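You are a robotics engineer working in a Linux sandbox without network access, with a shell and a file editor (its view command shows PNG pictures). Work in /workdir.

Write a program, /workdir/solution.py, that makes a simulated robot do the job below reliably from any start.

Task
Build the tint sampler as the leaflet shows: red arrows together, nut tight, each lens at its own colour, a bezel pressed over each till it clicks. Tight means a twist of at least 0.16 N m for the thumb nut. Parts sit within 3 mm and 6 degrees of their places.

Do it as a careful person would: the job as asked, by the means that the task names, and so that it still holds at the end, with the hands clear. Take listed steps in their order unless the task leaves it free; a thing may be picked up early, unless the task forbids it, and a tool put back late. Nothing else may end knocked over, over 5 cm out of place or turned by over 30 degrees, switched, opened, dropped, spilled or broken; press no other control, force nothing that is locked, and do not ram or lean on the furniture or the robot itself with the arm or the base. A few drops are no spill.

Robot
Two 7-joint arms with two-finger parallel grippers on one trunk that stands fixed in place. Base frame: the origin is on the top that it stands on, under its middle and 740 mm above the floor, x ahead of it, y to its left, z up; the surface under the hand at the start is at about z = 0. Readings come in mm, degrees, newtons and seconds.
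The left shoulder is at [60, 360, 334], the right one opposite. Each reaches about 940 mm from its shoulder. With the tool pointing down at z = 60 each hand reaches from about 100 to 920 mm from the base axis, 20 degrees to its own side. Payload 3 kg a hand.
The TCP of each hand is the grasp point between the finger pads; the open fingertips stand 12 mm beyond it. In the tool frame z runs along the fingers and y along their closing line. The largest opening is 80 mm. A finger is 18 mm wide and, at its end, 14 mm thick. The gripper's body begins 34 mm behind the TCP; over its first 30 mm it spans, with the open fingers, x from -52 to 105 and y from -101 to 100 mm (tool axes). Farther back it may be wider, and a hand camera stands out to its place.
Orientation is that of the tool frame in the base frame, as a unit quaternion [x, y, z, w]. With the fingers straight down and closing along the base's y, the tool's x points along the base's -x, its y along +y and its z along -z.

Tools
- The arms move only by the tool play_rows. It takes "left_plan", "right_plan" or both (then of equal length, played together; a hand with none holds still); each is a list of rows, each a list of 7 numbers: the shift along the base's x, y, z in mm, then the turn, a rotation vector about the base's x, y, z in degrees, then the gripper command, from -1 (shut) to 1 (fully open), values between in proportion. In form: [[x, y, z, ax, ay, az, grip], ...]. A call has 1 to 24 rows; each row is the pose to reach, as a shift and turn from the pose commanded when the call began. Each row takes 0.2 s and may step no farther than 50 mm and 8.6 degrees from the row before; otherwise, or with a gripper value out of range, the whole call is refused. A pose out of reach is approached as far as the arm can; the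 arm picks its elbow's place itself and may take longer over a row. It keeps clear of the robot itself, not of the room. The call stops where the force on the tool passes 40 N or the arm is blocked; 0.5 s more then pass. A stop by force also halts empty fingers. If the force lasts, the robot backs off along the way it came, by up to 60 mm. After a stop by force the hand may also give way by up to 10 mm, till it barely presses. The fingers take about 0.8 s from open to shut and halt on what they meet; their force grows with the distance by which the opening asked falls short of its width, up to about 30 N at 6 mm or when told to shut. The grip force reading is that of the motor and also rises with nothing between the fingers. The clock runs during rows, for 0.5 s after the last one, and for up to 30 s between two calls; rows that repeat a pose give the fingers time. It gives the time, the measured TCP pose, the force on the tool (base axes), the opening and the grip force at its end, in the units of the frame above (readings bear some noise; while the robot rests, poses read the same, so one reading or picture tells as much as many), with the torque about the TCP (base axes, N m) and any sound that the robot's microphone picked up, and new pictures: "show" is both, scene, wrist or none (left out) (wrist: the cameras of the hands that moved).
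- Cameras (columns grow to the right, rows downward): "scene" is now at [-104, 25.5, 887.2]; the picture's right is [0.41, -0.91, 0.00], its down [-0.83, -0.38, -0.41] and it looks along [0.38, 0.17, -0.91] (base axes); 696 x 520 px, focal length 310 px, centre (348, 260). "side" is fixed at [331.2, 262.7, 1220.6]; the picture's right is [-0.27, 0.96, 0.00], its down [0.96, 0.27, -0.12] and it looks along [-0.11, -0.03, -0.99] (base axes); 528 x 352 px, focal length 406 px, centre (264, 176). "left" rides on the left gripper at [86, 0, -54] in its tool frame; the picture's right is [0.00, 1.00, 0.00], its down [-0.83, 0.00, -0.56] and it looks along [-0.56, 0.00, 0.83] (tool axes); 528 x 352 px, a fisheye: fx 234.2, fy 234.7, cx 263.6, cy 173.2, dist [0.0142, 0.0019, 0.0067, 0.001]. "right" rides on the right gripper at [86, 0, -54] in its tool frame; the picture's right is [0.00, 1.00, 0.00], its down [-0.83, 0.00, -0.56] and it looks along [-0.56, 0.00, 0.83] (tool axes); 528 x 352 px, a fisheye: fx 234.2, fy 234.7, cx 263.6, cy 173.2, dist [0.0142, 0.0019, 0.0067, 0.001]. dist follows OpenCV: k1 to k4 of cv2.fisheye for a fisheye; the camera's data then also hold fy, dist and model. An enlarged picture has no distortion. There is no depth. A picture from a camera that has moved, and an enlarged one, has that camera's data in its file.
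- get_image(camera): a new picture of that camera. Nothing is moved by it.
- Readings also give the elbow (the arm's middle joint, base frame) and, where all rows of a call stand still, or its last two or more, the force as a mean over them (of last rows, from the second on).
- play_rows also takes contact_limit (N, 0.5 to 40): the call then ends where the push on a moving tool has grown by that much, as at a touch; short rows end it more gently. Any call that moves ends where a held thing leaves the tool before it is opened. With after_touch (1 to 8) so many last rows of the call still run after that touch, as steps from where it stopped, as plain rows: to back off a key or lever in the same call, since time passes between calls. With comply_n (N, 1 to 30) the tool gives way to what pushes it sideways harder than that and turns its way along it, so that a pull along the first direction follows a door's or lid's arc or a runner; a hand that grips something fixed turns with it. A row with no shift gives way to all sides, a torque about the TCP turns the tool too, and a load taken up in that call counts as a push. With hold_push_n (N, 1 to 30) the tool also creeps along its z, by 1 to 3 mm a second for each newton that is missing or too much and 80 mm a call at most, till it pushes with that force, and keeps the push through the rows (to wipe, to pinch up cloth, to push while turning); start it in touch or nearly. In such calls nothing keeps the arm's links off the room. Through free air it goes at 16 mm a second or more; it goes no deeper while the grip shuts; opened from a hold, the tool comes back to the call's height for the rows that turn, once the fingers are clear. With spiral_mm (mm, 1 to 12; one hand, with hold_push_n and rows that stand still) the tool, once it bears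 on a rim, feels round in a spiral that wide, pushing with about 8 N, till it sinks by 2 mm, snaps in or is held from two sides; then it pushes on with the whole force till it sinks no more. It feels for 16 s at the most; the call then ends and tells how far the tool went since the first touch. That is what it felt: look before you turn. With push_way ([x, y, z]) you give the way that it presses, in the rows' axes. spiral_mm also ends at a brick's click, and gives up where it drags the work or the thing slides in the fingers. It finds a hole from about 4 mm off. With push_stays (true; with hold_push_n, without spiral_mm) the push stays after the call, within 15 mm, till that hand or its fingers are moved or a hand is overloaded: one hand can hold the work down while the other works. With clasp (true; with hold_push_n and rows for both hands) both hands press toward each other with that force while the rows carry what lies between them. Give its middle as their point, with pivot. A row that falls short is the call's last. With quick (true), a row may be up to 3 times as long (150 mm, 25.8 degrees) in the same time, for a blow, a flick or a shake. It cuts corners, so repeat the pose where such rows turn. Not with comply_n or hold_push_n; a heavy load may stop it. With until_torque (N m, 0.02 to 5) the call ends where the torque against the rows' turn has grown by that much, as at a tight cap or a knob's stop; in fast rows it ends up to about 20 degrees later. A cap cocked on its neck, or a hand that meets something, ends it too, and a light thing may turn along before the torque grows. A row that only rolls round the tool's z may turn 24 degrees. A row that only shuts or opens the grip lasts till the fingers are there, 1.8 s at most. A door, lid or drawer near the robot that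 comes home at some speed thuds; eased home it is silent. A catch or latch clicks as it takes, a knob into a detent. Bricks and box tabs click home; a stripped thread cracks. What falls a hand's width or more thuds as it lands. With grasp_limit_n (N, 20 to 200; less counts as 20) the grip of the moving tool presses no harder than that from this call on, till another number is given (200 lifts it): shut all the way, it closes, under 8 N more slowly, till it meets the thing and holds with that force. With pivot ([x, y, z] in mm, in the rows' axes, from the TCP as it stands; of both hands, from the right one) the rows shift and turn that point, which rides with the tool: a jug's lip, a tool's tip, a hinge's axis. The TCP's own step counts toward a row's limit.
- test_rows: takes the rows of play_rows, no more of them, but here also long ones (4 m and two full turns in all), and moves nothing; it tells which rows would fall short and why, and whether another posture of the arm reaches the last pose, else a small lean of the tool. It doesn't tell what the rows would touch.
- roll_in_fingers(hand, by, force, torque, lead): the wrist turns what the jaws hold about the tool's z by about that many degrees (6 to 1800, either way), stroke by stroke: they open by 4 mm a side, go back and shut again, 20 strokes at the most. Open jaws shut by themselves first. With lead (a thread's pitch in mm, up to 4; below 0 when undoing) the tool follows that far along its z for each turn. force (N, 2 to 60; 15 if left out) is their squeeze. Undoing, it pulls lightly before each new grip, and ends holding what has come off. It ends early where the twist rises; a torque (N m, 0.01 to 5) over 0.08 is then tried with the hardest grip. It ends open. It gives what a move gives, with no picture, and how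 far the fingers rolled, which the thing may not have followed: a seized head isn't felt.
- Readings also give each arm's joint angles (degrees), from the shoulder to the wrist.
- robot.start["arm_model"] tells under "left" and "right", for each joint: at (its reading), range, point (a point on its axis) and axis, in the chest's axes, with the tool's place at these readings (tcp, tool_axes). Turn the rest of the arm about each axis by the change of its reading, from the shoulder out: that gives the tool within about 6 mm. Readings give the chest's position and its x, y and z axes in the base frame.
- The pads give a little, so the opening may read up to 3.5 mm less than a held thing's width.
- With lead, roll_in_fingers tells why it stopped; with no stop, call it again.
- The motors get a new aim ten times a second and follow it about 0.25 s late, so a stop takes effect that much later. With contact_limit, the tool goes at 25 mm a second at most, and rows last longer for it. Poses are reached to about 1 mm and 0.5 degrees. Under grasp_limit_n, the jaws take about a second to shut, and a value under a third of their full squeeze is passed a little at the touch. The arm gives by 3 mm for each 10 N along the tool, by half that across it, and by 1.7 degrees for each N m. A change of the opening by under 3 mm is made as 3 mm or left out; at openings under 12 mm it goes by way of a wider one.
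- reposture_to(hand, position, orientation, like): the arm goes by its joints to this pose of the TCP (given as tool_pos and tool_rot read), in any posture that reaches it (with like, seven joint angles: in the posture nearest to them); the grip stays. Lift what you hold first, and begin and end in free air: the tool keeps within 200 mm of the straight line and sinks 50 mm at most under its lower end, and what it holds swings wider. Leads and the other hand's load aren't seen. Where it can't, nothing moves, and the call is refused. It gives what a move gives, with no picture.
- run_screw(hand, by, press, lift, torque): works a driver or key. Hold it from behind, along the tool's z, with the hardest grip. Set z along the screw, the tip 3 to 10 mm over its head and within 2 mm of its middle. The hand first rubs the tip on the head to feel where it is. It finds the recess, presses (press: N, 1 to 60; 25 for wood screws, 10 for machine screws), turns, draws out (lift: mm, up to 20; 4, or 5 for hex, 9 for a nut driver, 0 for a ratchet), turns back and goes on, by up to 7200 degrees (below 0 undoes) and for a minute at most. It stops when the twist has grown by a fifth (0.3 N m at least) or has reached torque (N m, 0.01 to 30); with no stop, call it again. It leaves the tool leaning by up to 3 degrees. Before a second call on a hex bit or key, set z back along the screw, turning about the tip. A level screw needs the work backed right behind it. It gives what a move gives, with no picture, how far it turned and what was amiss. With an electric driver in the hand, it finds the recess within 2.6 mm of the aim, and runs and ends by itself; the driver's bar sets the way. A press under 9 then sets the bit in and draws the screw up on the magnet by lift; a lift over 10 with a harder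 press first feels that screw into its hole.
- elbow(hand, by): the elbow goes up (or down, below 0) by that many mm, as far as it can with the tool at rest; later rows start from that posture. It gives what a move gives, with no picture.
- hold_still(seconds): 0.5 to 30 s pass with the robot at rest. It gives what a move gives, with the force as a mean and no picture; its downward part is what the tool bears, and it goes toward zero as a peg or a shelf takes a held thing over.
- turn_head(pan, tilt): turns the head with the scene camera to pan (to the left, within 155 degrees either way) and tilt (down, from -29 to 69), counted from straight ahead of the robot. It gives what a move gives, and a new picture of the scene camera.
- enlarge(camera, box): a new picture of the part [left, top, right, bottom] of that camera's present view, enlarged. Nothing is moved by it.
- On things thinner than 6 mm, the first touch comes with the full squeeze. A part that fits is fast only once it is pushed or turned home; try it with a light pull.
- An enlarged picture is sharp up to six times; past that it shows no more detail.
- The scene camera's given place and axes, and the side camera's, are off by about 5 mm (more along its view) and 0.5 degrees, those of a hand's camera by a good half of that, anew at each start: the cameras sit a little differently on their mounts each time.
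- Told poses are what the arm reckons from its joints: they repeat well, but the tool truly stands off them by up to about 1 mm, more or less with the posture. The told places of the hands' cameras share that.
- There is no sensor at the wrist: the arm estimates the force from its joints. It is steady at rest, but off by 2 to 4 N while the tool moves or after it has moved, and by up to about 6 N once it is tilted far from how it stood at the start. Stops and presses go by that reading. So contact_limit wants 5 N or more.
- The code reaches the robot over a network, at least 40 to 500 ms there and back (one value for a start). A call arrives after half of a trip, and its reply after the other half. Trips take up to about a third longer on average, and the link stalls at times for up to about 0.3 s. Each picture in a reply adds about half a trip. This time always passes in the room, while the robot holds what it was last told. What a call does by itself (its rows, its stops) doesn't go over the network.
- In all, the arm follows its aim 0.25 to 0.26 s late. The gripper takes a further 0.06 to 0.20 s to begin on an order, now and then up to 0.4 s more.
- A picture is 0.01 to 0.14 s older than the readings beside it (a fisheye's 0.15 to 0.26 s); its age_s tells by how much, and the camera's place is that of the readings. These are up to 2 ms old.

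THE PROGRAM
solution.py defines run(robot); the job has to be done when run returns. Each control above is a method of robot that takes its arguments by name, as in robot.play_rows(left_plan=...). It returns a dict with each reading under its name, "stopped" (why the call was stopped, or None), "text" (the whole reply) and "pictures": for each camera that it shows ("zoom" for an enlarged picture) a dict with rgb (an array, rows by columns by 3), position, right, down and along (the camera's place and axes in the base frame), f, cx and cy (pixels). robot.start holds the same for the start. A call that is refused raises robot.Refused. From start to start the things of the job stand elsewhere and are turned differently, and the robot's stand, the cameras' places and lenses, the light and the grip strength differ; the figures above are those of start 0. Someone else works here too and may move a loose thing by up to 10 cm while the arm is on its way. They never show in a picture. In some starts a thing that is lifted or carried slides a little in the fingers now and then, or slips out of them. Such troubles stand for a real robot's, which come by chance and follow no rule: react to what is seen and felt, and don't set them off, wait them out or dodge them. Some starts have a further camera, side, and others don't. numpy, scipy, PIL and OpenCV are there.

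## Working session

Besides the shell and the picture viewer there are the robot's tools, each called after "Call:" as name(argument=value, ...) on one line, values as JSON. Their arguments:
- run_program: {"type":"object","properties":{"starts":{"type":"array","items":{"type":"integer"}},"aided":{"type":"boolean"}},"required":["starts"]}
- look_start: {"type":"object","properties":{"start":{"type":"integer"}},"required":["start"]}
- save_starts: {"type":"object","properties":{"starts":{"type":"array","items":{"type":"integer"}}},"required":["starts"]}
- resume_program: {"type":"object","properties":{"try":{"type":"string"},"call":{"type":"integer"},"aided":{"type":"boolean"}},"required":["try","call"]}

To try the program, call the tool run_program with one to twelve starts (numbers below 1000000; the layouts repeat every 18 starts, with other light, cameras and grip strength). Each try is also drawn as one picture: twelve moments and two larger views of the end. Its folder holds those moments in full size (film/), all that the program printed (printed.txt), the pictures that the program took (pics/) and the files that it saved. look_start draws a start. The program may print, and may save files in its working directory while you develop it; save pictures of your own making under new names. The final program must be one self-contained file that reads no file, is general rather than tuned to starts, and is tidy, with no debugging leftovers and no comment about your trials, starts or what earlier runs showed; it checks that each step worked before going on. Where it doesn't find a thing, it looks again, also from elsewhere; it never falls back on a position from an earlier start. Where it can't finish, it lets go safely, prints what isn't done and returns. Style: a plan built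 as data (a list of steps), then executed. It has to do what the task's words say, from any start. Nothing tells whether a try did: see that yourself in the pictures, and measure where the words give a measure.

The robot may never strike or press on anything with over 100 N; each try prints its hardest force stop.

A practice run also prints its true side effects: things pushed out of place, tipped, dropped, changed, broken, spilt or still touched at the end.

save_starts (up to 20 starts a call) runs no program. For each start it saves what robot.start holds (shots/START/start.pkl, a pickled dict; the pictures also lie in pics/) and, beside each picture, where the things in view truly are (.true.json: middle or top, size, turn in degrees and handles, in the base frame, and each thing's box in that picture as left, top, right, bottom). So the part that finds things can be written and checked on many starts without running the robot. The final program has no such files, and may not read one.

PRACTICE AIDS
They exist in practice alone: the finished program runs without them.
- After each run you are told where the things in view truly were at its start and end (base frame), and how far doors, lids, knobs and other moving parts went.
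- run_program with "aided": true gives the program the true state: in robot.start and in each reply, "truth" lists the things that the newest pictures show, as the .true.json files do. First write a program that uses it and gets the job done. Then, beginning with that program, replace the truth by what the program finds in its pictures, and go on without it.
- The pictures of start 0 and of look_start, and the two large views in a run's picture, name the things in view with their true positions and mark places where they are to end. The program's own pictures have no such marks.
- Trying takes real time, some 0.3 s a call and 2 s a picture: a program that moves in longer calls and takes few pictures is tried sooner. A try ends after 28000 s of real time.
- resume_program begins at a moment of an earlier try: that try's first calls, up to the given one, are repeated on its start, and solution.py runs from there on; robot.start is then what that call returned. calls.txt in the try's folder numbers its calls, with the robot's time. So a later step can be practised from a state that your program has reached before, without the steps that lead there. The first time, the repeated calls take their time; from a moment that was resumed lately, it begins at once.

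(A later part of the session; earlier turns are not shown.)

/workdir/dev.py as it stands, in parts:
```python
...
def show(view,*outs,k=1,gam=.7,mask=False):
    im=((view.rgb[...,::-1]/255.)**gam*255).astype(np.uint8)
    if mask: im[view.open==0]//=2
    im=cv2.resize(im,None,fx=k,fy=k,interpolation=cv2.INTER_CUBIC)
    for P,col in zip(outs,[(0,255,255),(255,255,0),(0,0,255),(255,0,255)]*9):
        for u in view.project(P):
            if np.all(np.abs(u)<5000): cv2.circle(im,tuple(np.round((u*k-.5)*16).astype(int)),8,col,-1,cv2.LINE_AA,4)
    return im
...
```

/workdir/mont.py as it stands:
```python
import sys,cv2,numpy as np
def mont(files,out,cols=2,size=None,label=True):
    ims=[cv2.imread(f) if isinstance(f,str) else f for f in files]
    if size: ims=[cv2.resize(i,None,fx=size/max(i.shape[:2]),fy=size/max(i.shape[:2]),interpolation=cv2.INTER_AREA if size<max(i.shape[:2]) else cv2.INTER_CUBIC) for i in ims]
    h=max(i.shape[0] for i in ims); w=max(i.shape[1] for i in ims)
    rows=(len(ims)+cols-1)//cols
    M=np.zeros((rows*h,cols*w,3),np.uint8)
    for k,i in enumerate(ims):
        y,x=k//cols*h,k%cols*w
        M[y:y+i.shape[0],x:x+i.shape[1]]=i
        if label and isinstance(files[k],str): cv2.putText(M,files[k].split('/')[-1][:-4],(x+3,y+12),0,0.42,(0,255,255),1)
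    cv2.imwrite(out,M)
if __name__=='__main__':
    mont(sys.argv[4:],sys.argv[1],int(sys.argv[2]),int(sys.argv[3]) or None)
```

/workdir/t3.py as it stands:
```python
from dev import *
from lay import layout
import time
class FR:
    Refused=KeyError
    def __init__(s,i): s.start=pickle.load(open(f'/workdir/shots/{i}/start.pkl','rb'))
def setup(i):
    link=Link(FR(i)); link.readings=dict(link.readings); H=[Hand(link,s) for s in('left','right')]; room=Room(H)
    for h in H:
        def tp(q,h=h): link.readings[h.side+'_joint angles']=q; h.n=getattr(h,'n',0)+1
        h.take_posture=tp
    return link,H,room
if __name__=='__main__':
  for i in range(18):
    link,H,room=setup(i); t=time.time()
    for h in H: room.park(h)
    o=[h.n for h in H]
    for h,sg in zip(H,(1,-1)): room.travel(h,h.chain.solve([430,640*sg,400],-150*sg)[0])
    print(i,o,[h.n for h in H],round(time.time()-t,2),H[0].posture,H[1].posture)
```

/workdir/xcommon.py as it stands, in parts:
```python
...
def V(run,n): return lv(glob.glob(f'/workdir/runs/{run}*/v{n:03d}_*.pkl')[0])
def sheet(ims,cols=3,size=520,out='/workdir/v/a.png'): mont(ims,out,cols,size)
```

```bash
cd /workdir; cat src/j_job.py src/z_debug.py build.py x5.py x6.py x9.py
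```

```text
# ---------------------------------------------------------------- the job

NUT_START = 8.5  # how far the nut rides above the hub when it meets the thread
TIGHT = 0.3  # N m; well over what is asked, since the twist reading is coarse
NUDGES = [0 * UP, *(1.6 * heading(np.array([0, 180, 60, 240, 120, 300])))]  # where the hub feels for the post
TRIES = 20


class Job:
    """The steps of the leaflet. Each may be begun again after a setback."""

    def __init__(self, robot):
        self.link = Link(robot)
        self.hands = [Hand(self.link, side) for side in ("left", "right")]
        self.room = Room(self.hands)
        self.stock = Stock(self.link, self.room)
        self.handler = Handler(self.room, self.stock)
        self.pockets = None  # for each colour, the seat of its lens and bezel in the wheel's frame
        self.home, self.lifted = None, False  # the sampler's first yaw, and whether it has been lifted to turn it
        self.sounds_before = {}  # for each colour, the number of sounds heard before its bezel's turn came

    def get_ready(self):
        for hand in self.hands:
            hand.rise(hand.berth[2])
            reach = (hand.pose.p - hand.chain.shoulder) * [1, 1, 0]
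            hand.move(hand.pose.shifted(unit(reach) * min(440 - apart(reach), 0)))
        for hand in self.hands:
            self.room.park(hand)
        for hand in self.hands:
            hand.grip(FULL_OPENING)
            hand.calibrate()

    def clear_foot(self):
        """Lays a wheel that has fallen on the foot, or sits wrong on it, back on the mat."""
        stock, handler, wheel = self.stock, self.handler, self.stock.wheel
        if apart(wheel.pose.p, stock.foot.pose.p) < FOOT_RADIUS + WHEEL_RADIUS:
            handler.sight(handler.visit(wheel), wheel)
            if wheel.pose.p[2] > 3:
                stance = handler.shifting(wheel, wheel.pose)
                handler.pick(wheel, stance)
                handler.lay_down(stance.hand)
                stock.survey()

    def mount_wheel(self):
        stock, handler, wheel = self.stock, self.handler, self.stock.wheel
        self.clear_foot()
        hand = handler.visit(stock.foot, stock.foot.pose.yaw + grid([-70, 70], range(-45, 46, 15)).sum(1))
        handler.sight(hand, stock.foot)
        seat = level([*stock.foot.pose.p[:2], stock.foot.pose.p[2] + FOOT_TOP], stock.foot.pose.yaw)
        hand, view = handler.fetch([wheel], seat)
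        dots = read_dots(view, wheel.pose)
        if dots is None:
            raise Setback("the wheel's dots can't be read")
        self.pockets = {colour: Pose(POCKETS[pocket]) for colour, pocket in dots.items()}
        handler.carry(handler.over(hand, seat, [seat.yaw + hand.yaw - (hand.pose @ hand.hold).yaw]))
        handler.refit_hold(hand, hand.look(envelope(hand.pose @ hand.hold, 80, 0)))
        goal = handler.goal(hand, seat)
        hand.move(goal.shifted((HOVER - goal.p[2]) * UP))
        aims = (goal.shifted(nudge) for nudge in NUDGES)
        if not any(hand.lower(aim.shifted(27 * UP)) and hand.rock_down(aim, 27, -0.5) < 2.5 for aim in aims):
            raise Setback("the wheel did not go onto the post")
        handler.let_go(hand)
        handler.sight(hand, wheel)
        if np.linalg.norm(wheel.pose.p - seat.p) > 3 or abs(wrap(wheel.pose.yaw - seat.yaw)) > 5:
            raise Setback("the wheel does not sit right")
        stock.fit(wheel, Pose([0, 0, 0]))
        stock.fit(stock.foot, Pose(-FOOT_TOP * UP))
        self.home = seat.yaw

    def start_nut(self):
        """Sets the nut on the stud and turns it into the thread."""
        handler, seat = self.handler, Pose((HUB_TOP + NUT_START) * UP)
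        hand, _ = handler.fetch([self.stock.nut], self.stock.wheel.pose @ seat)
        stance, span = self.room.swivel(hand, grasp_point("nut", self.stock.wheel.pose @ seat), GRIPS["nut"].wide)
        goal = handler.line_up(stance, seat, 14)
        if not hand.lower(goal.shifted(6 * UP)) or hand.rock_down(goal, 6, -1.5) > 2.2:
            raise Setback("the nut did not go onto the stud")
        hand.load = None
        self.stock.fit(self.stock.nut, seat)
        hand.screw(span)
        handler.let_go(hand)

    def twist(self, hand, count):
        """Turns on in small steps; yields the twist reading after each."""
        for _ in range(count):
            hand.screw(5.0)
            yield hand.reading("wrist_torque")[2]

    def proves_tight(self, hand):
        """Takes the nut and turns it on slowly, till the twist is surely enough."""
        idle = np.mean(list(self.twist(hand, 4)))
        self.take_nut(hand)
        twists = []
        for reading in self.twist(hand, 14):
            twists.append(reading - idle)
            if len(twists) > 4 and np.mean(twists[-4:]) > TIGHT:
                return True
        return False

    def over_nut(self):
        """The best stance for turning the nut, and the angle that it allows."""
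        swivels = [self.room.swivel(hand, grasp_point("nut", self.stock.nut.pose), GRIPS["nut"].wide) for hand in self.hands]
        return max(swivels, key=lambda swivel: swivel[0].merit * (1 if swivel[0].hand.parked else 1.3))

    def straddle_nut(self, hand):
        if not hand.lower(hand.at(grasp_point("nut", self.stock.nut.pose))):
            raise Setback("the fingers met something beside the nut")

    def take_nut(self, hand):
        hand.grip(SHUT)
        if not grips(hand, "nut"):
            raise Setback("the fingers did not get the nut")

    def fasten_nut(self):
        stock, handler, nut = self.stock, self.handler, self.stock.nut
        if not lies_at(nut, stock.wheel.pose):
            self.start_nut()
        stance, span = self.over_nut()
        snug = tight = False
        for _ in range(int(3600 / max(span, 60)) + 4):
            hand = self.room.travel(stance)
            hand.grip(GRIPS["nut"].wide)
            nut.seat = None
            stock.refit_sampler(handler.sight(hand, nut))
            place = stock.wheel.pose.inverse()(nut.pose.p)
            if not lies_at(nut, stock.wheel.pose):
                raise Setback("the nut has come off the stud")
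            nut.seat = Pose(place * UP)
            if tight and place[2] > HUB_TOP + 2.5:
                raise Setback("the nut is stuck above the hub")
            if tight:
                return
            self.straddle_nut(hand)
            if snug:
                snug = tight = self.proves_tight(hand)
            else:
                self.take_nut(hand)
                snug = bool(hand.screw(span, until_torque=0.25)["stopped"])
            handler.let_go(hand)
        raise Setback("the nut does not get tight")

    def turn_sampler(self, yaw):
        """Lifts the sampler a little by its nut, and sets it down again at this yaw."""
        stock, handler = self.stock, self.handler
        for _ in range(4):
            if abs(wrap(stock.wheel.pose.yaw - yaw)) < 10:
                return
            stance, span = self.over_nut()
            hand = self.room.travel(stance)
            hand.grip(GRIPS["nut"].wide)
            stock.refit_sampler(handler.look_at(hand, stock.nut))
            self.straddle_nut(hand)
            self.take_nut(hand)
            low, before, self.lifted = hand.aim, hand.yaw, True
            if not hand.play(hand.way(low.shifted(10 * UP), 2.0))["stopped"]:
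                hand.screw(min((stock.wheel.pose.yaw - yaw) % 360, span, 180), pitch=0.0, step=ROW_TURN)
            stock.move_sampler(stock.wheel.pose.turned((hand.yaw - before) * UP))
            hand.play(hand.way(Pose(low.p, hand.aim.R), 1.5))
            handler.let_go(hand)
            view = handler.look_at(hand, stock.wheel)
            stock.refit_sampler(view, range(-20, 21, 4))
            stock.move_sampler(facing_arrow(view, "wheel", stock.wheel.pose) or stock.wheel.pose)
        raise Setback("the sampler does not turn")

    def bring_within_reach(self, kind, seat):
        """Turns the sampler if a pocket lies where no hand can work."""
        stock, options = self.stock, []
        wheel = stock.wheel.pose
        for yaw in (wheel.yaw, *(self.home + np.array([0, 180, 90, 270]))):
            stock.move_sampler(level(wheel.p, yaw))
            options.append((min(self.handler.reaches(kind, stock.wheel.pose @ seat), 10), yaw))
            if options[-1][0] == 10:
                break
        stock.move_sampler(wheel)
        self.turn_sampler(best_of(options)[1])

    def clear_sampler(self, seat):
        """Lays what has fallen on the sampler back on the mat, but for a part that lies at this seat."""
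        stock, handler = self.stock, self.handler
        for thing in [thing for kind in SMALL for thing in stock.loose(kind) if handler.on_sampler(thing)]:
            if not lies_at(thing, stock.wheel.pose @ seat):
                stance = handler.shifting(thing, thing.pose)
                if stance.merit <= 0:
                    stock.in_doubt = True
                    self.turn_sampler(stock.wheel.pose.yaw - 90)
                    raise Setback(f"the {thing.name} lay out of reach on the sampler")
                handler.pick(thing, stance, stock.wheel.pose @ seat)
                handler.lay_down(stance.hand)

    def turn_sampler_back(self):
        if self.lifted:
            self.turn_sampler(self.home)
            self.fasten_nut()

    def offset(self, thing, seat):
        """Where a part lies as seen from its seat."""
        return (self.stock.wheel.pose @ seat).inverse()(thing.pose.p)

    def seat_lens(self, colour):
        stock, handler, lens, seat = self.stock, self.handler, self.stock.lenses[colour], self.pockets[colour]
        self.clear_sampler(seat)
        if not lies_at(lens, stock.wheel.pose @ seat):
            self.bring_within_reach("lens", seat)
            hand, _ = handler.fetch([lens], stock.wheel.pose @ seat)
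            goal = handler.line_up(handler.over(hand, stock.wheel.pose @ seat), seat, 30)
            if not hand.lower(goal.shifted(7 * UP)):
                raise Setback(f"the {lens.name} met something over its pocket")
            tips_on_rim = RIM_TOP - PLATE - (goal.p[2] - TIP - (stock.wheel.pose @ seat).p[2])
            height = hand.rock_down(goal, 7, max(tips_on_rim, 0) - 1.3)
            hand.play([goal.shifted(height * UP)])
            handler.let_go(hand)
        else:
            hand = handler.visit(lens)
        for _ in range(4):
            view = handler.look_at(hand, lens)
            stock.refit_sampler(view)
            pose = lens_at_pocket(view, stock.wheel.pose @ seat)
            if pose and pose.tilt < 4:
                return stock.fit(lens, seat)
            if pose:
                lens.pose = pose
            else:
                handler.sight(hand, lens)
            if not lies_at(lens, stock.wheel.pose @ seat):
                break
            hand = self.centre_lens(lens, stock.wheel.pose @ seat)
        raise Setback(f"the {lens.name} is not in its pocket")

    def centre_lens(self, lens, pocket):
        """Closes the fingers round a lens that rests on its pocket's rim, so that it slides in."""
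        yaws = bearing(lens.pose.p - pocket.p) + grid([-90, 90], [-15, 0, 15]).sum(1)
        place = pocket.p + (RIM_TOP - PLATE + TIP + 0.6) * UP
        hand = self.room.travel(self.room.stance(self.hands, place + 3 * UP, 58.0, yaws))
        hand.grip(58.0)
        hand.lower(hand.at(place))
        hand.grip(2 * LENS_RADIUS - 1)
        hand.grip(GRIPS["lens"].wide)
        hand.rise()
        return hand

    def press(self, hand, pose):
        """Presses down from a pose, harder and harder, till something snaps; then eases off."""
        since = len(self.link.sounds)
        for depth in (3.5, 7.0, 10.0, 13.0):
            stopped = hand.play(hand.way(pose.shifted(-depth * UP), 1.5))["stopped"]
            if stopped or self.link.clicked(since) or np.linalg.norm(hand.reading("wrist_force")) > 30:
                break
        hand.play([hand.pose])

    def set_on_rim(self, hand, seat, since):
        """Gets the held bezel over a pocket's rim, and returns the tool's goal. It fits at one yaw in thirty degrees."""
        yaws = ALL_YAWS
        for twist in (15, 7, 15, 15, 0):
            goal = self.handler.line_up(self.handler.over(hand, self.stock.wheel.pose @ seat, yaws), seat, 32)
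            if hand.lower(goal.shifted(7 * UP)) and hand.rock_down(goal, 7, -0.5) < 1.7 or self.link.clicked(since):
                return goal
            hand.rise()
            yaws = goal.yaw + twist + np.arange(0.0, 360.0, 30.0)
        raise Setback("the bezel does not go over the rim")

    def press_bezel(self, colour):
        stock, handler, seat = self.stock, self.handler, self.pockets[colour]
        since = self.sounds_before.setdefault(colour, len(self.link.sounds))
        self.clear_sampler(seat)
        bezel = min(stock.loose("bezel"), key=lambda bezel: apart(self.offset(bezel, seat)))
        if not lies_at(bezel, stock.wheel.pose @ seat):
            self.bring_within_reach("bezel", seat)
            hand, _ = handler.fetch(stock.loose("bezel"), stock.wheel.pose @ seat)
            bezel, goal = hand.load, self.set_on_rim(hand, seat, since)
            bezel.pose, hand.load = stock.wheel.pose @ seat, None
            if not self.link.clicked(since):
                self.press(hand, goal)
            handler.let_go(hand)
        else:
            hand = handler.visit(bezel)
        handler.sight(hand, bezel)
        if not self.link.clicked(since) and apart(self.offset(bezel, seat)) < 2.5:
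            top = bezel.pose.p + (BEZEL_TOP + TIP) * UP
            hand.grip(2 * BEZEL_HOLE + 1)
            above = hand.at(top)
            hand.move(above.shifted(2 * UP))
            self.press(hand, above)
            hand.rise()
            handler.sight(hand, bezel)
        if not self.link.clicked(since) or np.linalg.norm(self.offset(bezel, seat)) > 3:
            handler.pick(bezel, handler.shifting(bezel, bezel.pose))
            raise Setback("the bezel did not click")
        stock.fit(bezel, seat)

    def stand_clear(self):
        for hand in self.hands:
            self.room.park(hand)

    def give_up(self):
        """Sets down what a hand still holds, right where it is."""
        for hand in self.hands:
            with suppress(Setback):
                if hand.load:
                    hand.lower(hand.at([*hand.pose.p[:2], GRIPS[hand.load.kind].height]), feel=HOVER)
            with suppress(Setback):
                self.handler.let_go(hand)

    def attempt(self, step):
        """Does a step, and begins it again after a setback; returns the last setback if it can't be done."""
        for failures in range(TRIES):
            self.room.whim = min(0.1 * failures, 0.5)
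            try:
                self.handler.free_hands()
                if step.needs_parts and (self.stock.in_doubt or failures % 4 == 3):
                    self.stock.survey()
                return step.action(self, *step.arguments)
            except (Setback, ValueError) as setback:
                print(f"{step.title}: {setback}")
                reason = setback
        return reason


Step = namedtuple("Step", "title action arguments needs_parts", defaults=((), True))
PLAN = [
    Step("get the hands ready", Job.get_ready, needs_parts=False),
    Step("put the wheel on the foot, arrows together", Job.mount_wheel),
    Step("screw the thumb nut tight", Job.fasten_nut),
    *(Step(f"seat the {colour} lens", Job.seat_lens, (colour,)) for colour in TINTS),
    *(Step(f"press a bezel over the {colour} lens", Job.press_bezel, (colour,)) for colour in TINTS),
    Step("leave the sampler facing as it did", Job.turn_sampler_back),
    Step("take the hands clear", Job.stand_clear, needs_parts=False),
]


def run(robot):
    job = Job(robot)
    for number, step in enumerate(PLAN):
        if job.attempt(step):
            job.give_up()
            for closing in PLAN[max(number + 1, len(PLAN) - 2):]:
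                job.attempt(closing)
            print("Not done:", "; ".join(step.title for step in PLAN[number:-1] or [step]))
            return
    print("The tint sampler is built.")


# ---- development trace
import pickle as _pk, time as _tm
np.set_printoptions(precision=2, suppress=True, linewidth=200)
_T = open('trace.txt', 'w', buffering=1); _S = {'n': 0, 'link': None}
def _log(*a): print('%6.1f' % (_S['link'].readings['time_s'] if _S['link'] else 0), *a, file=_T)
def _p(P): return 'None' if P is None else '%s yaw %.1f tilt %.1f' % (P.p, P.yaw, P.tilt)
def _keep(view, tag):
    _S['n'] += 1; name = 'v%03d_%s' % (_S['n'], tag)
    d = dict(view.__dict__); d['rgb'] = d['rgb'].astype(np.uint8); d['camera'] = (view.camera.p, view.camera.R)
    _pk.dump(d, open(name + '.pkl', 'wb')); return name
def _wrap(owner, name, after=None, before=None):
    f = owner[name] if isinstance(owner, dict) else getattr(owner, name)
    def g(*a, **k):
        if before: before(*a, **k)
        r = f(*a, **k)
        if after: after(r, *a, **k)
        return r
    owner.__setitem__(name, g) if isinstance(owner, dict) else setattr(owner, name, g)
def _call(r, link, control, **k):
    _S['link'] = link; _S['calls'] = _S.get('calls', 0) + 1
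    if r.get('stopped') or r.get('heard'): _log('   ! call', _S['calls'], control, r.get('stopped'), r.get('heard'))
_wrap(Link, '__call__', _call)
_wrap(Job, 'attempt', before=lambda job, step: _log('== STEP', step.title, 'call', _S.get('calls', 0)))
def _dump(*a):
    job = _S.get('job')
    if job: _pk.dump(dict(things=[(t.kind, t.colour, t.pose and (t.pose.p, t.pose.R), t.seat and (t.seat.p, t.seat.R)) for t in job.room.things], leaflet=job.room.leaflet and (job.room.leaflet.p, job.room.leaflet.R), readings={k: v for k, v in job.link.readings.items() if k != 'pictures'}, bare=job.stock.bare, loads=[h.load and (job.room.things.index(h.load), h.hold.p, h.hold.R) for h in job.hands]), open('s%03d.pkl' % _S.get('calls', 0), 'wb'))
_wrap(Job, 'attempt', before=lambda job, step: _S.update(job=job))
_wrap(Setback, '__init__', before=lambda s, *a: (_log('   REFUSED' if isinstance(s, Refusal) else '   SETBACK', *a, 'call', _S.get('calls', 0)), isinstance(s, Refusal) or _dump()))
_last = {}
_wrap(View, 'locate', lambda r, *a: _last.update(fit=r, all=_last.get('all', []) + [round(r.support, 2)]))
_wrap(globals(), 'pinpoint', lambda r, view, thing, *a: _log('  sight', thing.name, _p(r), 'was', thing.pose.p, _last['all'], _keep(view, thing.kind)), lambda *a: _last.update(all=[]))
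_wrap(globals(), 'lens_at_pocket', lambda r, view, pocket: _log('  pocket', r and _p(pocket.inverse() @ r), _last['all'][0], max(_last['all'][1:]), _keep(view, 'pocket')), lambda *a: _last.update(all=[]))
_wrap(Stock, 'refit_sampler', lambda r, s, view, *a: _log('  wheel', _p(s.wheel.pose), 'sup %.2f' % max(_last['all'])), lambda s, view, *a: _last.update(all=[]))
_wrap(Handler, 'refit_hold', lambda r, s, h, view: _log('  hold', h.hold.p, 'tilt %.1f' % h.hold.tilt, 'sup %.2f' % _last['fit'].support, 'w', h.width), lambda s, h, view: _log('  look', _keep(view, 'hold')))
_wrap(Hand, 'rock_down', lambda r, h, goal, *a: _log('  rock', a, '%.2f' % r, 'xy', (h.pose.p - goal.p)[:2], 'F', h.reading('wrist_force'), 'w', h.width))
_wrap(Hand, 'screw', lambda r, h, angle, *a, **k: _log('  screw', angle, 'z %.1f' % h.pose.p[2], 'Tz', h.reading('wrist_torque')[2], 'F', h.reading('wrist_force'), h.posture.round()))
_wrap(Hand, 'calibrate', lambda r, h: _log('  calibrate', r, h.mount.p))
_wrap(Room, 'travel', lambda r, room, st: _log('  travel', st.hand.side, 'merit %.1f' % st.merit, st.hand.pose.p.round(), 'yaw %.0f' % st.hand.yaw, st.hand.posture.round()))
_wrap(Stock, 'survey', lambda r, s: _log('  survey', [(t.name, *t.pose.p[:2].round().tolist()) for t in s.parts if t.seat is None]))
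_wrap(Stock, 'likeliest', lambda r, s, x: _log('  round', len(r), 'weakest', sorted((round(float(s.merit(t, f)), 2), t.name, *f.pose.p.round().tolist()) for t, f in r.items())[:3]))
_wrap(Stock, 'inspect_sampler', lambda r, s: _log('  inspect', [(f.kind, round(f.support, 2), *f.pose.p.round().tolist()) for f in r]))
_wrap(globals(), 'tint_misfits', lambda r, view, lens: view.camera.p[2] < 200 and _log('  tint', sorted((round(float(v), 3), k) for k, v in r.items())[:2]))
_wrap(Job, 'press', lambda r, job, h, pose: _log('  pressed', '%.2f' % (h.pose.p[2] - pose.p[2]), 'w', h.width))
_wrap(Stock, 'fit', before=lambda s, thing, seat: _log('  FIT', thing.name, (s.wheel.pose @ seat).inverse()(thing.pose.p), 'tilt %.1f' % thing.pose.tilt))
_wrap(globals(), 'shows_chamfer', lambda r, view, lens: _log('  chamfer', r, _keep(view, 'chamfer')))
_wrap(Handler, 'let_go', before=lambda s, h: h.load and h.pose.p[2] < 70 and not s.on_sampler(Thing('nut', pose=h.pose)) and _log('  letgo', h.load.name, h.pose.p.round(1), 'lean', h.lean, 'tilt %.0f' % (h.pose @ h.hold).tilt, 'F', h.reading('wrist_force')))

def _tp(h, q, *s, o=Hand.take_posture):
    a = h.posture
    try: o(h, q, *s)
    except Setback as e:
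        _log('   LEG', h.side, a.round().tolist(), q.round().tolist(), h.load and h.load.name); raise
Hand.take_posture = _tp
import glob,sys
files=sorted(glob.glob('/workdir/src/[a-y]_*.py'))
text=''.join(open(f).read().rstrip('\n')+'\n\n\n' for f in files).rstrip('\n')+'\n'
if 'final' not in sys.argv: text+=open('/workdir/src/z_debug.py').read()
for extra in sys.argv[1:]:
    if extra.endswith('.py'): text+=open(extra).read()
open('/workdir/solution.py','w').write(text); compile(text,'solution.py','exec'); print(len(text.splitlines()),'lines')


# ---- fault injection: drop the load now and then
_rng = np.random.default_rng(int(abs(1000 * time_seed)) if (time_seed := 0) else None)
def _drop_tp(h, q, *s, o=Hand.take_posture):
    job = _S['job']; end = h.chain.forward(q[None])[2][0]
    if h.load and not s and h.load.kind != 'wheel' and _S.get("drops", 0) < 6 and apart(end, job.stock.foot.pose.p) < 100 and end[2] < 100 and _rng.random() < 0.3:
        _S['drops'] = _S.get('drops', 0) + 1
        a = h.posture; shares = np.linspace(0.1, 1, 40); P = h.chain.forward(a + shares[:, None] * (q - a))[2]
        near = np.flatnonzero(apart(P, job.stock.foot.pose.p) < (135 if _rng.random() < 0.65 else 900))
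        o(h, a + shares[_rng.choice(near)] * (q - a))
        _log('  DROP', h.load.name, h.pose.p.round(), 'from sampler %.0f' % apart(h.pose.p, job.stock.foot.pose.p))
        h.grip(h.width + 14); h.link('hold_still', seconds=1.0); h.grip(SHUT)
        raise Setback('dropped on purpose')
    o(h, q, *s)
Hand.take_posture = _drop_tp


# ---- resume from a dumped state, and do the next steps
def restored(robot):
    import glob,pickle
    for f in sorted(glob.glob('/workdir/runs/0[4-9]*/s[0-9]*.pkl')):
        d=pickle.load(open(f,'rb')); r=d['readings']
        if abs(r['time_s']-robot.start['time_s'])<1.5 and np.abs(np.subtract(r['left_tool_pos'],robot.start['left_tool_pos'])).max()+np.abs(np.subtract(r['right_tool_pos'],robot.start['right_tool_pos'])).max()<3: break
    else: raise SystemExit('no state')
    start=int(f.split('start')[1].split('/')[0].split('_')[0]); print(f)
    s=pickle.load(open(f'/workdir/shots/{start%18}/start.pkl','rb'))
    class R:
        def __getattr__(self,n): return getattr(robot,n)
    r=R(); r.start=s; job=Job(r); _S['job']=job; job.link('hold_still',seconds=.5); st=job.stock
    for h in job.hands: h.aim=h.pose; h.opening=round(h.width) if h.reading('grip_force')<10 and h.width>5 else 0; h.lens=robot.get_image(camera=h.side)['pictures'][h.side]
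    job.room.things+=[Thing('peg') for _ in d['things'][len(job.room.things):]]
    for t,(k,c,p,seat) in zip(job.room.things,d['things']): t.pose=p and Pose(*p); t.seat=seat and Pose(*seat)
    job.room.leaflet=Pose(*d['leaflet']); st.bare=d['bare']; st.mat=np.array([45.,105,80]); st.in_doubt=True
    for h,l in zip(job.hands,d['loads']):
        if l: h.load,h.hold=job.room.things[l[0]],Pose(l[1],l[2])
    job.pockets={c:Pose(POCKETS[k]) for k,c in enumerate('grey brown orange yellow green blue purple pink'.split())}
    job.home=st.foot.pose.yaw; job.handler.free_hands()
    for h in job.hands: job.room.park(h)
    for h in job.hands: h.grip(80.); h.calibrate()
    nxt=1 if not st.wheel.seat else 2 if not st.nut.seat else 3+sum(bool(t.seat) for t in st.parts[3:])
    return job,nxt
def run(robot):
    job,nxt=restored(robot)
    for step in PLAN[nxt:nxt+STEPS]:
        if job.attempt(step): return print('FAILED')
    print('ok')
STEPS=1


# ---- practice: flip some lenses, forget it, then do the job
FLIP=Pose(LENS_EDGE*UP,turn([180,0,0]))
def flip(job,thing):
    H=job.handler; st=H.shifting(thing,thing.pose@FLIP); H.pick(thing,st); st.hand.hold=st.hand.hold@FLIP; H.lay_down(st.hand)
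    thing.pose=level(thing.pose.p*[1,1,0]) if thing.pose.tilt<90 else level(thing.pose.p*[1,1,0])
_r9=np.random.default_rng()
_cols=list(_r9.choice(list(TINTS),2,replace=False))
PLAN[3:3]=[Step('flip '+c,lambda j,c:flip(j,j.stock.lenses[c]),(c,)) for c in _cols]
```

```bash
cd /workdir; cat tr.sh; W=190 ./tr.sh 051_start1105 960 1130 | head -90
```

```text
#!/bin/bash
# tr.sh run from to [exclude]
awk -v a=$2 -v b=$3 '$1+0>=a && $1+0<=b' runs/$1*/trace.txt | grep -v "${4:-look v}" | sed 's/ yaw -\?0.0 tilt 0.0//; s/np.float64(\([0-9.]\{3\}\)[0-9]*)/\1/; s/; the commanded.*//; s/  */ /g; s/\(\[[0-9.]*, [0-9.]*, [0-9.]*\),[0-9., ]*\]/\1..]/' | cut -c1-${W:-170}
 960.6 round 14 weakest [(0.61, 'grey lens', 459.0, 166.0, 26.0), (0.76, 'bezel', 413.0, -87.0, 0.0), (0.79, 'pink lens', 306.0, -15.0, 20.0)]
 979.2 travel left merit 1.0 [420. 130. 400.] yaw -180 [ 33. -24. -0. 133. -0. 70. -147.]
 979.2 round 14 weakest [(0.61, 'grey lens', 459.0, 166.0, 26.0), (0.76, 'bezel', 413.0, -87.0, 0.0), (0.79, 'pink lens', 306.0, -15.0, 20.0)]
1009.1 travel right merit 1.0 [ 420. -130. 400.] yaw -180 [ 33. -24. -0. 133. 0. 70. -147.]
1009.1 round 14 weakest [(0.61, 'grey lens', 459.0, 166.0, 26.0), (0.81, 'pink lens', 306.0, -14.0, 20.0), (0.86, 'bezel', 413.0, -90.0, 0.0)]
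1036.2 travel left merit 1.0 [150. 760. 400.] yaw -120 [ -74. -27. -3. 136. -2. 71. -196.]
1036.2 round 14 weakest [(0.61, 'grey lens', 459.0, 166.0, 26.0), (0.81, 'pink lens', 306.0, -14.0, 20.0), (0.86, 'bezel', 413.0, -90.0, 0.0)]
1049.0 travel right merit 1.0 [ 151. -760. 400.] yaw -240 [ -77. -27. 0. 136. 0. 71. -198.]
1049.0 round 14 weakest [(0.61, 'grey lens', 459.0, 166.0, 26.0), (0.81, 'pink lens', 306.0, -14.0, 20.0), (0.86, 'bezel', 413.0, -90.0, 0.0)]
1049.0 survey [('bezel', 579.0, -54.0), ('bezel', 192.0, 186.0), ('bezel', 635.0, -213.0), ('bezel', 399.0, -297.0), ('bezel', 93.0, -164.0), ('bezel', 456.0, -181.0), ('bezel', 413.0, -90.0
1061.4 travel right merit 28.4 [458. 165. 90.] yaw -150 [ 53. 38. -0. 102. 0. 41. -157.]
1062.8 tint [(0.002, 'grey'), (0.093, 'brown')]
1062.8 tint [(0.002, 'grey'), (0.083, 'brown')]
1062.8 tint [(0.001, 'grey'), (0.135, 'brown')]
1062.8 tint [(0.001, 'grey'), (0.135, 'brown')]
1062.8 tint [(0.002, 'grey'), (0.093, 'brown')]
1062.8 tint [(0.002, 'grey'), (0.085, 'brown')]
1062.8 tint [(0.001, 'grey'), (0.135, 'brown')]
1062.8 tint [(0.001, 'grey'), (0.135, 'brown')]
1062.8 tint [(0.0, 'grey'), (0.115, 'brown')]
1062.8 tint [(0.0, 'grey'), (0.113, 'brown')]
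1062.8 tint [(0.0, 'grey'), (0.098, 'brown')]
1062.8 sight grey lens [469.89 201.62 32.45] yaw 0.0 tilt 0.3 was [458.8 165.7 26. ] [0.77, 0.55, 0.53..] v051_lens
1062.8 SETBACK the grey lens lies at its seat call 532
1066.2 travel right merit 31.7 [470. 201. 90.] yaw -165 [ 54. 43. -1. 92. 1. 46. -142.]
1067.5 wheel [392.2 171.02 22.79] sup 0.82
1067.5 pocket [3.45 1.36 2.02] yaw 0.0 tilt 7.9 0.47 0.68 v052_pocket
1071.7 travel right merit 23.1 [466. 201. 90.] yaw -233 [ 53. 42. 1. 93. -1. 45. -72.]
1082.5 wheel [392.28 171.1 22.68] yaw -0.2 tilt 0.0 sup 0.70
1082.5 pocket None 0.51 0.59 v053_pocket
1082.5 tint [(0.001, 'grey'), (0.094, 'brown')]
1082.5 tint [(0.001, 'grey'), (0.087, 'brown')]
1082.5 tint [(0.001, 'grey'), (0.094, 'brown')]
1082.5 tint [(0.002, 'grey'), (0.085, 'brown')]
1082.5 tint [(0.001, 'grey'), (0.094, 'brown')]
1082.5 tint [(0.001, 'grey'), (0.094, 'brown')]
1082.5 tint [(0.002, 'grey'), (0.085, 'brown')]
1082.5 tint [(0.0, 'grey'), (0.099, 'brown')]
1082.5 tint [(0.0, 'grey'), (0.1, 'brown')]
1082.5 tint [(0.001, 'grey'), (0.088, 'brown')]
1082.5 sight grey lens [469.22 197.48 32.54] was [469.58 202.93 28.81] [0.74, 0.72, 0.51..] v054_lens
1089.4 travel right merit 16.9 [466. 202. 90.] yaw 21 [55. 43. -1. 92. 0. 45. 33.]
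1095.0 ! call 548 play_rows stopped in row 11 (right hand): the force on the tool changed by as much as was asked
1098.5 wheel [392.11 171.11 23.04] yaw -0.1 tilt 0.0 sup 0.87
1098.5 pocket [0.09 0.05 0.43] 0.64 0.68 v055_pocket
1098.5 FIT grey lens [ 3.17 -4.17 5.49] tilt 0.0
1098.5 == STEP seat the pink lens call 552
1103.8 travel right merit 27.6 [305. -13. 90.] yaw 45 [ 52. 9. 2. 152. -1. 19. 10.]
1103.8 sight pink lens [305.45 -13.99 21.31] was [305.6 -13.52 20. ] [0.93, 0.93, 0.92] v056_lens
1103.8 tint [(0.0, 'pink'), (0.13, 'brown')]
1115.1 travel right merit 29.3 [466. 141. 90.] yaw -240 [ 49. 36. 2. 105. -2. 39. -68.]
1117.7 hold [ 0.5 0.11 12.39] tilt 179.8 sup 1.00 w 38.1
1117.7 wheel [392.51 170.97 22.85] yaw -0.1 tilt 0.0 sup 0.90
1126.2 rock (7, 1.3) 5.65 xy [1.08 0.85] F [ 1.3 -2.6 9. ] w 38.1
1129.6 wheel [392.5 170.89 23.07] yaw 0.1 tilt 0.0 sup 0.66
1129.6 pocket None 0.33 0.52 v058_pocket
1129.6 tint [(0.001, 'pink'), (0.105, 'brown')]
1129.6 tint [(0.001, 'pink'), (0.105, 'brown')]
1129.6 tint [(0.001, 'pink'), (0.106, 'brown')]
1129.6 tint [(0.001, 'pink'), (0.105, 'brown')]
1129.6 tint [(0.001, 'pink'), (0.102, 'brown')]
1129.6 tint [(0.001, 'pink'), (0.105, 'brown')]
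1129.6 tint [(0.001, 'pink'), (0.106, 'brown')]
1129.6 tint [(0.001, 'pink'), (0.103, 'brown')]
1129.6 tint [(0.001, 'pink'), (0.102, 'brown')]
1129.6 tint [(0.001, 'pink'), (0.101, 'brown')]
1129.6 sight pink lens [466.92 139.36 33.75] yaw 1.1 tilt 18.8 was [466.7 140.54 32.91] [0.33, 0.37, 0.4..] v059_lens
```

```bash
cd /workdir; cat xcommon.py; cat dev.py | head -60; cat ed.py; cat t48.py
```

```text
import sys; sys.path.insert(0,'/workdir')
from dev import *
def snap(name,view,*outs,**k):
    cv2.imwrite(name+'.png',show(view,*outs,**k)); keep(name,view)
def keep(name,view):
    d=dict(view.__dict__); d['rgb']=d['rgb'].astype(np.uint8); pickle.dump(d,open(name+'.pkl','wb'))
def lv(f):
    v=View.__new__(View); v.__dict__=pickle.load(open(f,'rb')); v.rgb=v.rgb.astype(np.float32); return v
def pf(tag,f): print(tag,f.pose.p,'yaw %.2f'%f.pose.yaw,'tilt',f.pose.R[:2,2]*57.3,'sup %.2f'%f.support)
def st(h,tag,r=None):
    r=r or {}; extra={k:v for k,v in r.items() if not k.startswith(('left','right','chest','head','stopped','stops so')) and k not in('text','pictures','time_s','truth') and v is not None}
    print(tag,'t',h.link.readings['time_s'],'at',h.pose.p,'e',h.pose.p-h.aim.p,'F',h.reading('wrist_force'),'Tz',h.reading('wrist_torque')[2],'w',h.width,extra or '',(r.get('stopped') or '')[:75])
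def resumed(robot,start):
    s=pickle.load(open(f'/workdir/shots/{start%18}/start.pkl','rb'))
    class R:
        def __getattr__(self,n): return getattr(robot,n)
    r=R(); r.start=s; link=Link(r); L=Hand(link,'left'); R_=Hand(link,'right')
    link('hold_still',seconds=.5)
    for h in(L,R_): h.aim=h.pose; h.opening=h.width if h.reading('grip_force')<10 else 0
    return link,L,R_
def go(h,p,yaw,swing=0):
    q=h.chain.solve(np.array(p,float),yaw,swing)[0]; t=h.link.readings['time_s']; q0=h.posture
    try: h.take_posture(q); print('go',p,yaw,swing,'dt %.1f'%(h.link.readings['time_s']-t),'q',h.posture.round(),'err',np.abs(h.posture-q).max().round(1),(h.pose.p-p).round(1))
    except Setback as e: print('FAIL',p,yaw,swing,q,e)
def lv(f):
    v=View.__new__(View); v.__dict__=pickle.load(open(f,'rb')); v.rgb=v.rgb.astype(np.float32)
    if isinstance(v.camera,tuple): v.camera=Pose(*v.camera)
    return v
def V(run,n): return lv(glob.glob(f'/workdir/runs/{run}*/v{n:03d}_*.pkl')[0])
def sheet(ims,cols=3,size=520,out='/workdir/v/a.png'): mont(ims,out,cols,size)
import pickle, json, glob, os
from mont import mont
for _f in sorted(glob.glob('/workdir/src/[a-y]_*.py')): exec(compile(open(_f).read(),_f,'exec'))
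def load(f):
    if f.endswith('.pkl'): return pickle.load(open(f,'rb'))
    d=json.load(open(f[:-4]+'.json')); d['rgb']=cv2.imread(f)[...,::-1].copy(); return d
def show(view,*outs,k=1,gam=.7,mask=False):
    im=((view.rgb[...,::-1]/255.)**gam*255).astype(np.uint8)
    if mask: im[view.open==0]//=2
    im=cv2.resize(im,None,fx=k,fy=k,interpolation=cv2.INTER_CUBIC)
    for P,col in zip(outs,[(0,255,255),(255,255,0),(0,0,255),(255,0,255)]*9):
        for u in view.project(P):
            if np.all(np.abs(u)<5000): cv2.circle(im,tuple(np.round((u*k-.5)*16).astype(int)),8,col,-1,cv2.LINE_AA,4)
    return im
np.set_printoptions(precision=2,suppress=True,linewidth=160)
def sub(p,*pairs):
    p='/workdir/'+p; s=open(p).read()
    for a,b in pairs:
        assert s.count(a)==1,(p,a,s.count(a)); s=s.replace(a,b)
    open(p,'w').write(s)
def cut(p,start,end,new):
    p='/workdir/'+p; s=open(p).read(); a=s.index(start); b=s.index(end,a+1) if end else len(s)
    open(p,'w').write(s[:a]+new+s[b:])
from t3 import *
import sys
def restore(f):
    d=pickle.load(open(f,'rb')); start=int(f.split('start')[1].split('/')[0])
    job=Job(FR(start%18)); job.link.readings=dict(d['readings']); st=job.stock
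    job.room.things+=[Thing('peg') for _ in d['things'][len(job.room.things):]]
    for t,(k,c,p,seat) in zip(job.room.things,d['things']): t.pose=p and Pose(*p); t.seat=seat and Pose(*seat)
    job.room.leaflet=Pose(*d['leaflet']); st.bare=d['bare']
    for h,l in zip(job.hands,d['loads']):
        if l: h.load,h.hold=job.room.things[l[0]],Pose(l[1],l[2])
    return job
class Done(Exception): pass
if __name__=='__main__':
  for f in sorted(glob.glob('runs/04[45]_*/s[0-9]*.pkl')):
    job=restore(f); h=next((h for h in job.hands if h.load),None)
    if not h: continue
    def carry(st):
        t1=time.time(); r=job.room.route(h,st.posture,25.) or job.room.route(h,st.posture,10.)
        P,_,p,A=h.chain.forward(st.posture[None]); print(f[5:],h.side,'from',h.pose.p.round(),h.lean,'to',p[0].round(),'merit %.1f'%st.merit,st.posture.round(),'route',r and len(r),'t %.1f %.1f'%(t1-t0,time.time()-t1)); raise Done
    job.handler.carry=carry; t0=time.time()
    try: job.handler.lay_down(h)
    except Done: pass
```

```bash
cd /workdir; cat > t62.py <<'E'
from xcommon import *
ims=[show(V('051_start1105',n)) for n in (51,52,53,55,58,59)]
sheet(ims,3,520)
E
python t62.py; W=190 ./tr.sh 051_start1105 700 960 'tint\|look v' | head -60
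```

```text
 704.4 travel right merit 29.0 [322. 361. 90.] yaw 75 [71. 58. -1. 65. 1. 57. -6.]
 705.9 sight yellow lens [321.37 359.82 1.37] was [321.38 361.04 0. ] [0.98, 0.98, 0.98] v032_lens
 715.4 hold [-0.68 0.01 12.58] tilt 179.7 sup 1.00 w 38.1
 715.4 chamfer False v034_chamfer
 718.7 travel right merit 30.4 [317. 200. 90.] yaw -15 [ 65. 32. 0. 112. -0. 36. 80.]
 720.2 hold [-0.57 0.01 12.48] tilt 179.7 sup 1.00 w 38.1
 720.2 wheel [391.94 170.27 22.78] sup 0.90
 728.5 rock (7, 1.2) 2.54 xy [0.17 0.64] F [0.1 0.4 2.8] w 38.1
 731.8 wheel [391.96 170.23 23.02] yaw 0.1 tilt 0.0 sup 0.75
 731.8 pocket [ 0.18 -0.28 0.55] 0.79 0.7 v036_pocket
 731.8 FIT yellow lens [0.2 0.78 3. ] tilt 0.3
 731.8 == STEP seat the orange lens call 381
 746.5 travel left merit 30.8 [433. 406. 90.] yaw 0 [-10. 4. 3. 160. -1. 16. -6.]
 747.8 sight orange lens [440.96 410.93 1.93] was [432.56 406.39 20. ] [0.94, 0.94, 0.94] v037_lens
 756.6 hold [ 0.29 0.24 12.54] tilt 179.4 sup 1.00 w 38.1
 756.6 chamfer True v039_chamfer
 756.6 REFUSED reposture_to was refused: it found no way there; nothing moved call 392
 759.9 REFUSED reposture_to was refused: it found no way there; nothing moved call 393
 763.6 travel left merit 18.7 [360. 361. 89.] yaw -105 [ 44. 22. -54. 146. -139. -28. 28.]
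 770.2 letgo orange lens [360.4 361. 14.5] lean 0 tilt 179 F [0.2 0.3 2.3]
 780.9 travel left merit 26.0 [361. 361. 90.] yaw -45 [ -83. 21. 86. 159. 123. -8. -170.]
 782.3 sight orange lens [360.99 361.52 2.21] was [360.65 361.22 4.5 ] [0.96, 0.96, 0.96] v040_lens
 792.4 REFUSED reposture_to was refused: it found no way there; nothing moved call 408
 798.4 travel left merit 30.7 [320. 440. 162.] yaw 30 [-32. 32. 8. 123. 6. 115. 7.]
 805.8 letgo orange lens [319.6 440.4 57.8] lean -90 tilt 70 F [0.9 0.4 0.8]
 815.0 travel left merit 22.6 [310. 434. 90.] yaw 30 [ -66. 17. 61. 153. 140. -23. -119.]
 816.4 sight orange lens [327.67 444.72 2.64] was [310.19 435.04 0. ] [0.98, 0.98, 0.98] v041_lens
 825.8 hold [ 0.52 0.09 13.77] tilt 179.5 sup 1.00 w 38.1
 825.8 chamfer False v043_chamfer
 825.8 REFUSED reposture_to was refused: it found no way there; nothing moved call 423
 825.8 REFUSED reposture_to was refused: it found no way there; nothing moved call 423
 832.7 travel left merit 19.0 [362. 244. 90.] yaw -105 [ 20. -2. 1. 170. 0. 13. -84.]
 834.2 hold [ 0.58 0.15 13.67] tilt 179.5 sup 0.99 w 38.1
 834.2 wheel [391.89 170.86 23.34] yaw -0.1 tilt 0.0 sup 0.74
 842.6 rock (7, 0.0) 0.90 xy [ 0.25 -0.2 ] F [-1.7 -0.3 4.5] w 38.1
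 846.0 wheel [392.05 170.67 23.83] yaw -0.2 tilt 0.0 sup 0.67
 846.0 pocket [ 0.19 -0.15 0.47] 0.87 0.69 v045_pocket
 846.0 FIT orange lens [-0.06 -0. 0.51] tilt 0.1
 846.0 == STEP seat the brown lens call 434
 851.3 travel left merit 26.7 [ 244. -152. 90.] yaw -210 [ 67. 23. 3. 129. -3. 29. -138.]
 852.7 sight brown lens [ 238. -148.34 21.51] was [ 244.06 -151.33 20. ] [0.9, 0.91, 0.92] v046_lens
 864.4 travel left merit 29.6 [423. 245. 90.] yaw -150 [ 16. 4. 1. 159. -1. 16. -132.]
 865.9 hold [ 0.33 0.09 11.57] tilt 179.7 sup 0.98 w 38.1
 865.9 wheel [391.85 171.08 23.32] yaw -0.1 tilt 0.0 sup 0.80
 874.4 rock (7, 2.1) 3.11 xy [ 0.32 -0.28] F [0.6 0. 5.1] w 38.1
 877.7 wheel [391.84 171.39 23.37] yaw -0.3 tilt 0.0 sup 0.73
 877.7 pocket [-0.09 -0.02 0.42] 0.76 0.72 v048_pocket
 877.7 FIT brown lens [ 0.07 -0.46 3.06] tilt 0.2
 877.7 == STEP seat the grey lens call 452
 883.0 travel left merit 27.4 [289. -76. 90.] yaw -135 [ 60. 17. 2. 139. -2. 25. -72.]
 884.4 sight grey lens [294.57 -78.95 21.58] was [289.37 -75.5 20. ] [0.95, 0.95, 0.96] v049_lens
 895.2 DROP grey lens [459. 166. 90.] from sampler 67
 899.3 SETBACK dropped on purpose call 464
 902.5 travel left merit 31.4 [392. 171. 301.] yaw -45 [ 28. -27. 2. 151. 1. 56. -16.]
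 904.0 sight foot [392.25 169.84 0.6 ] yaw -0.8 tilt 0.0 was [391.84 171.39 1.37] [1.0] v050_foot
 904.0 wheel [392.53 170.22 22.83] yaw -0.4 tilt 0.0 sup 0.63
 904.0 inspect [('foot', 2.0, 393.0, 170.0, 1.0), ('lens', 0.61, 376.0, 8.0, 20.0), ('lens', 0.56, 367.0, 1.0, 20.0), ('bezel', 0.82, 374.0, -1.0, 1.0), ('bezel', 0.62, 372.0, 12.0, 1.0)]
 915.8 round 14 weakest [(0.61, 'grey lens', 459.0, 166.0, 26.0), (0.76, 'bezel', 415.0, -90.0, 0.0), (0.79, 'pink lens', 306.0, -15.0, 20.0)]
 940.5 travel left merit 1.0 [430. 640. 400.] yaw -150 [ -35. -17. -2. 127. -0. 70. -187.]
 940.5 round 14 weakest [(0.61, 'grey lens', 459.0, 166.0, 26.0), (0.76, 'bezel', 415.0, -90.0, 0.0), (0.79, 'pink lens', 306.0, -15.0, 20.0)]
```

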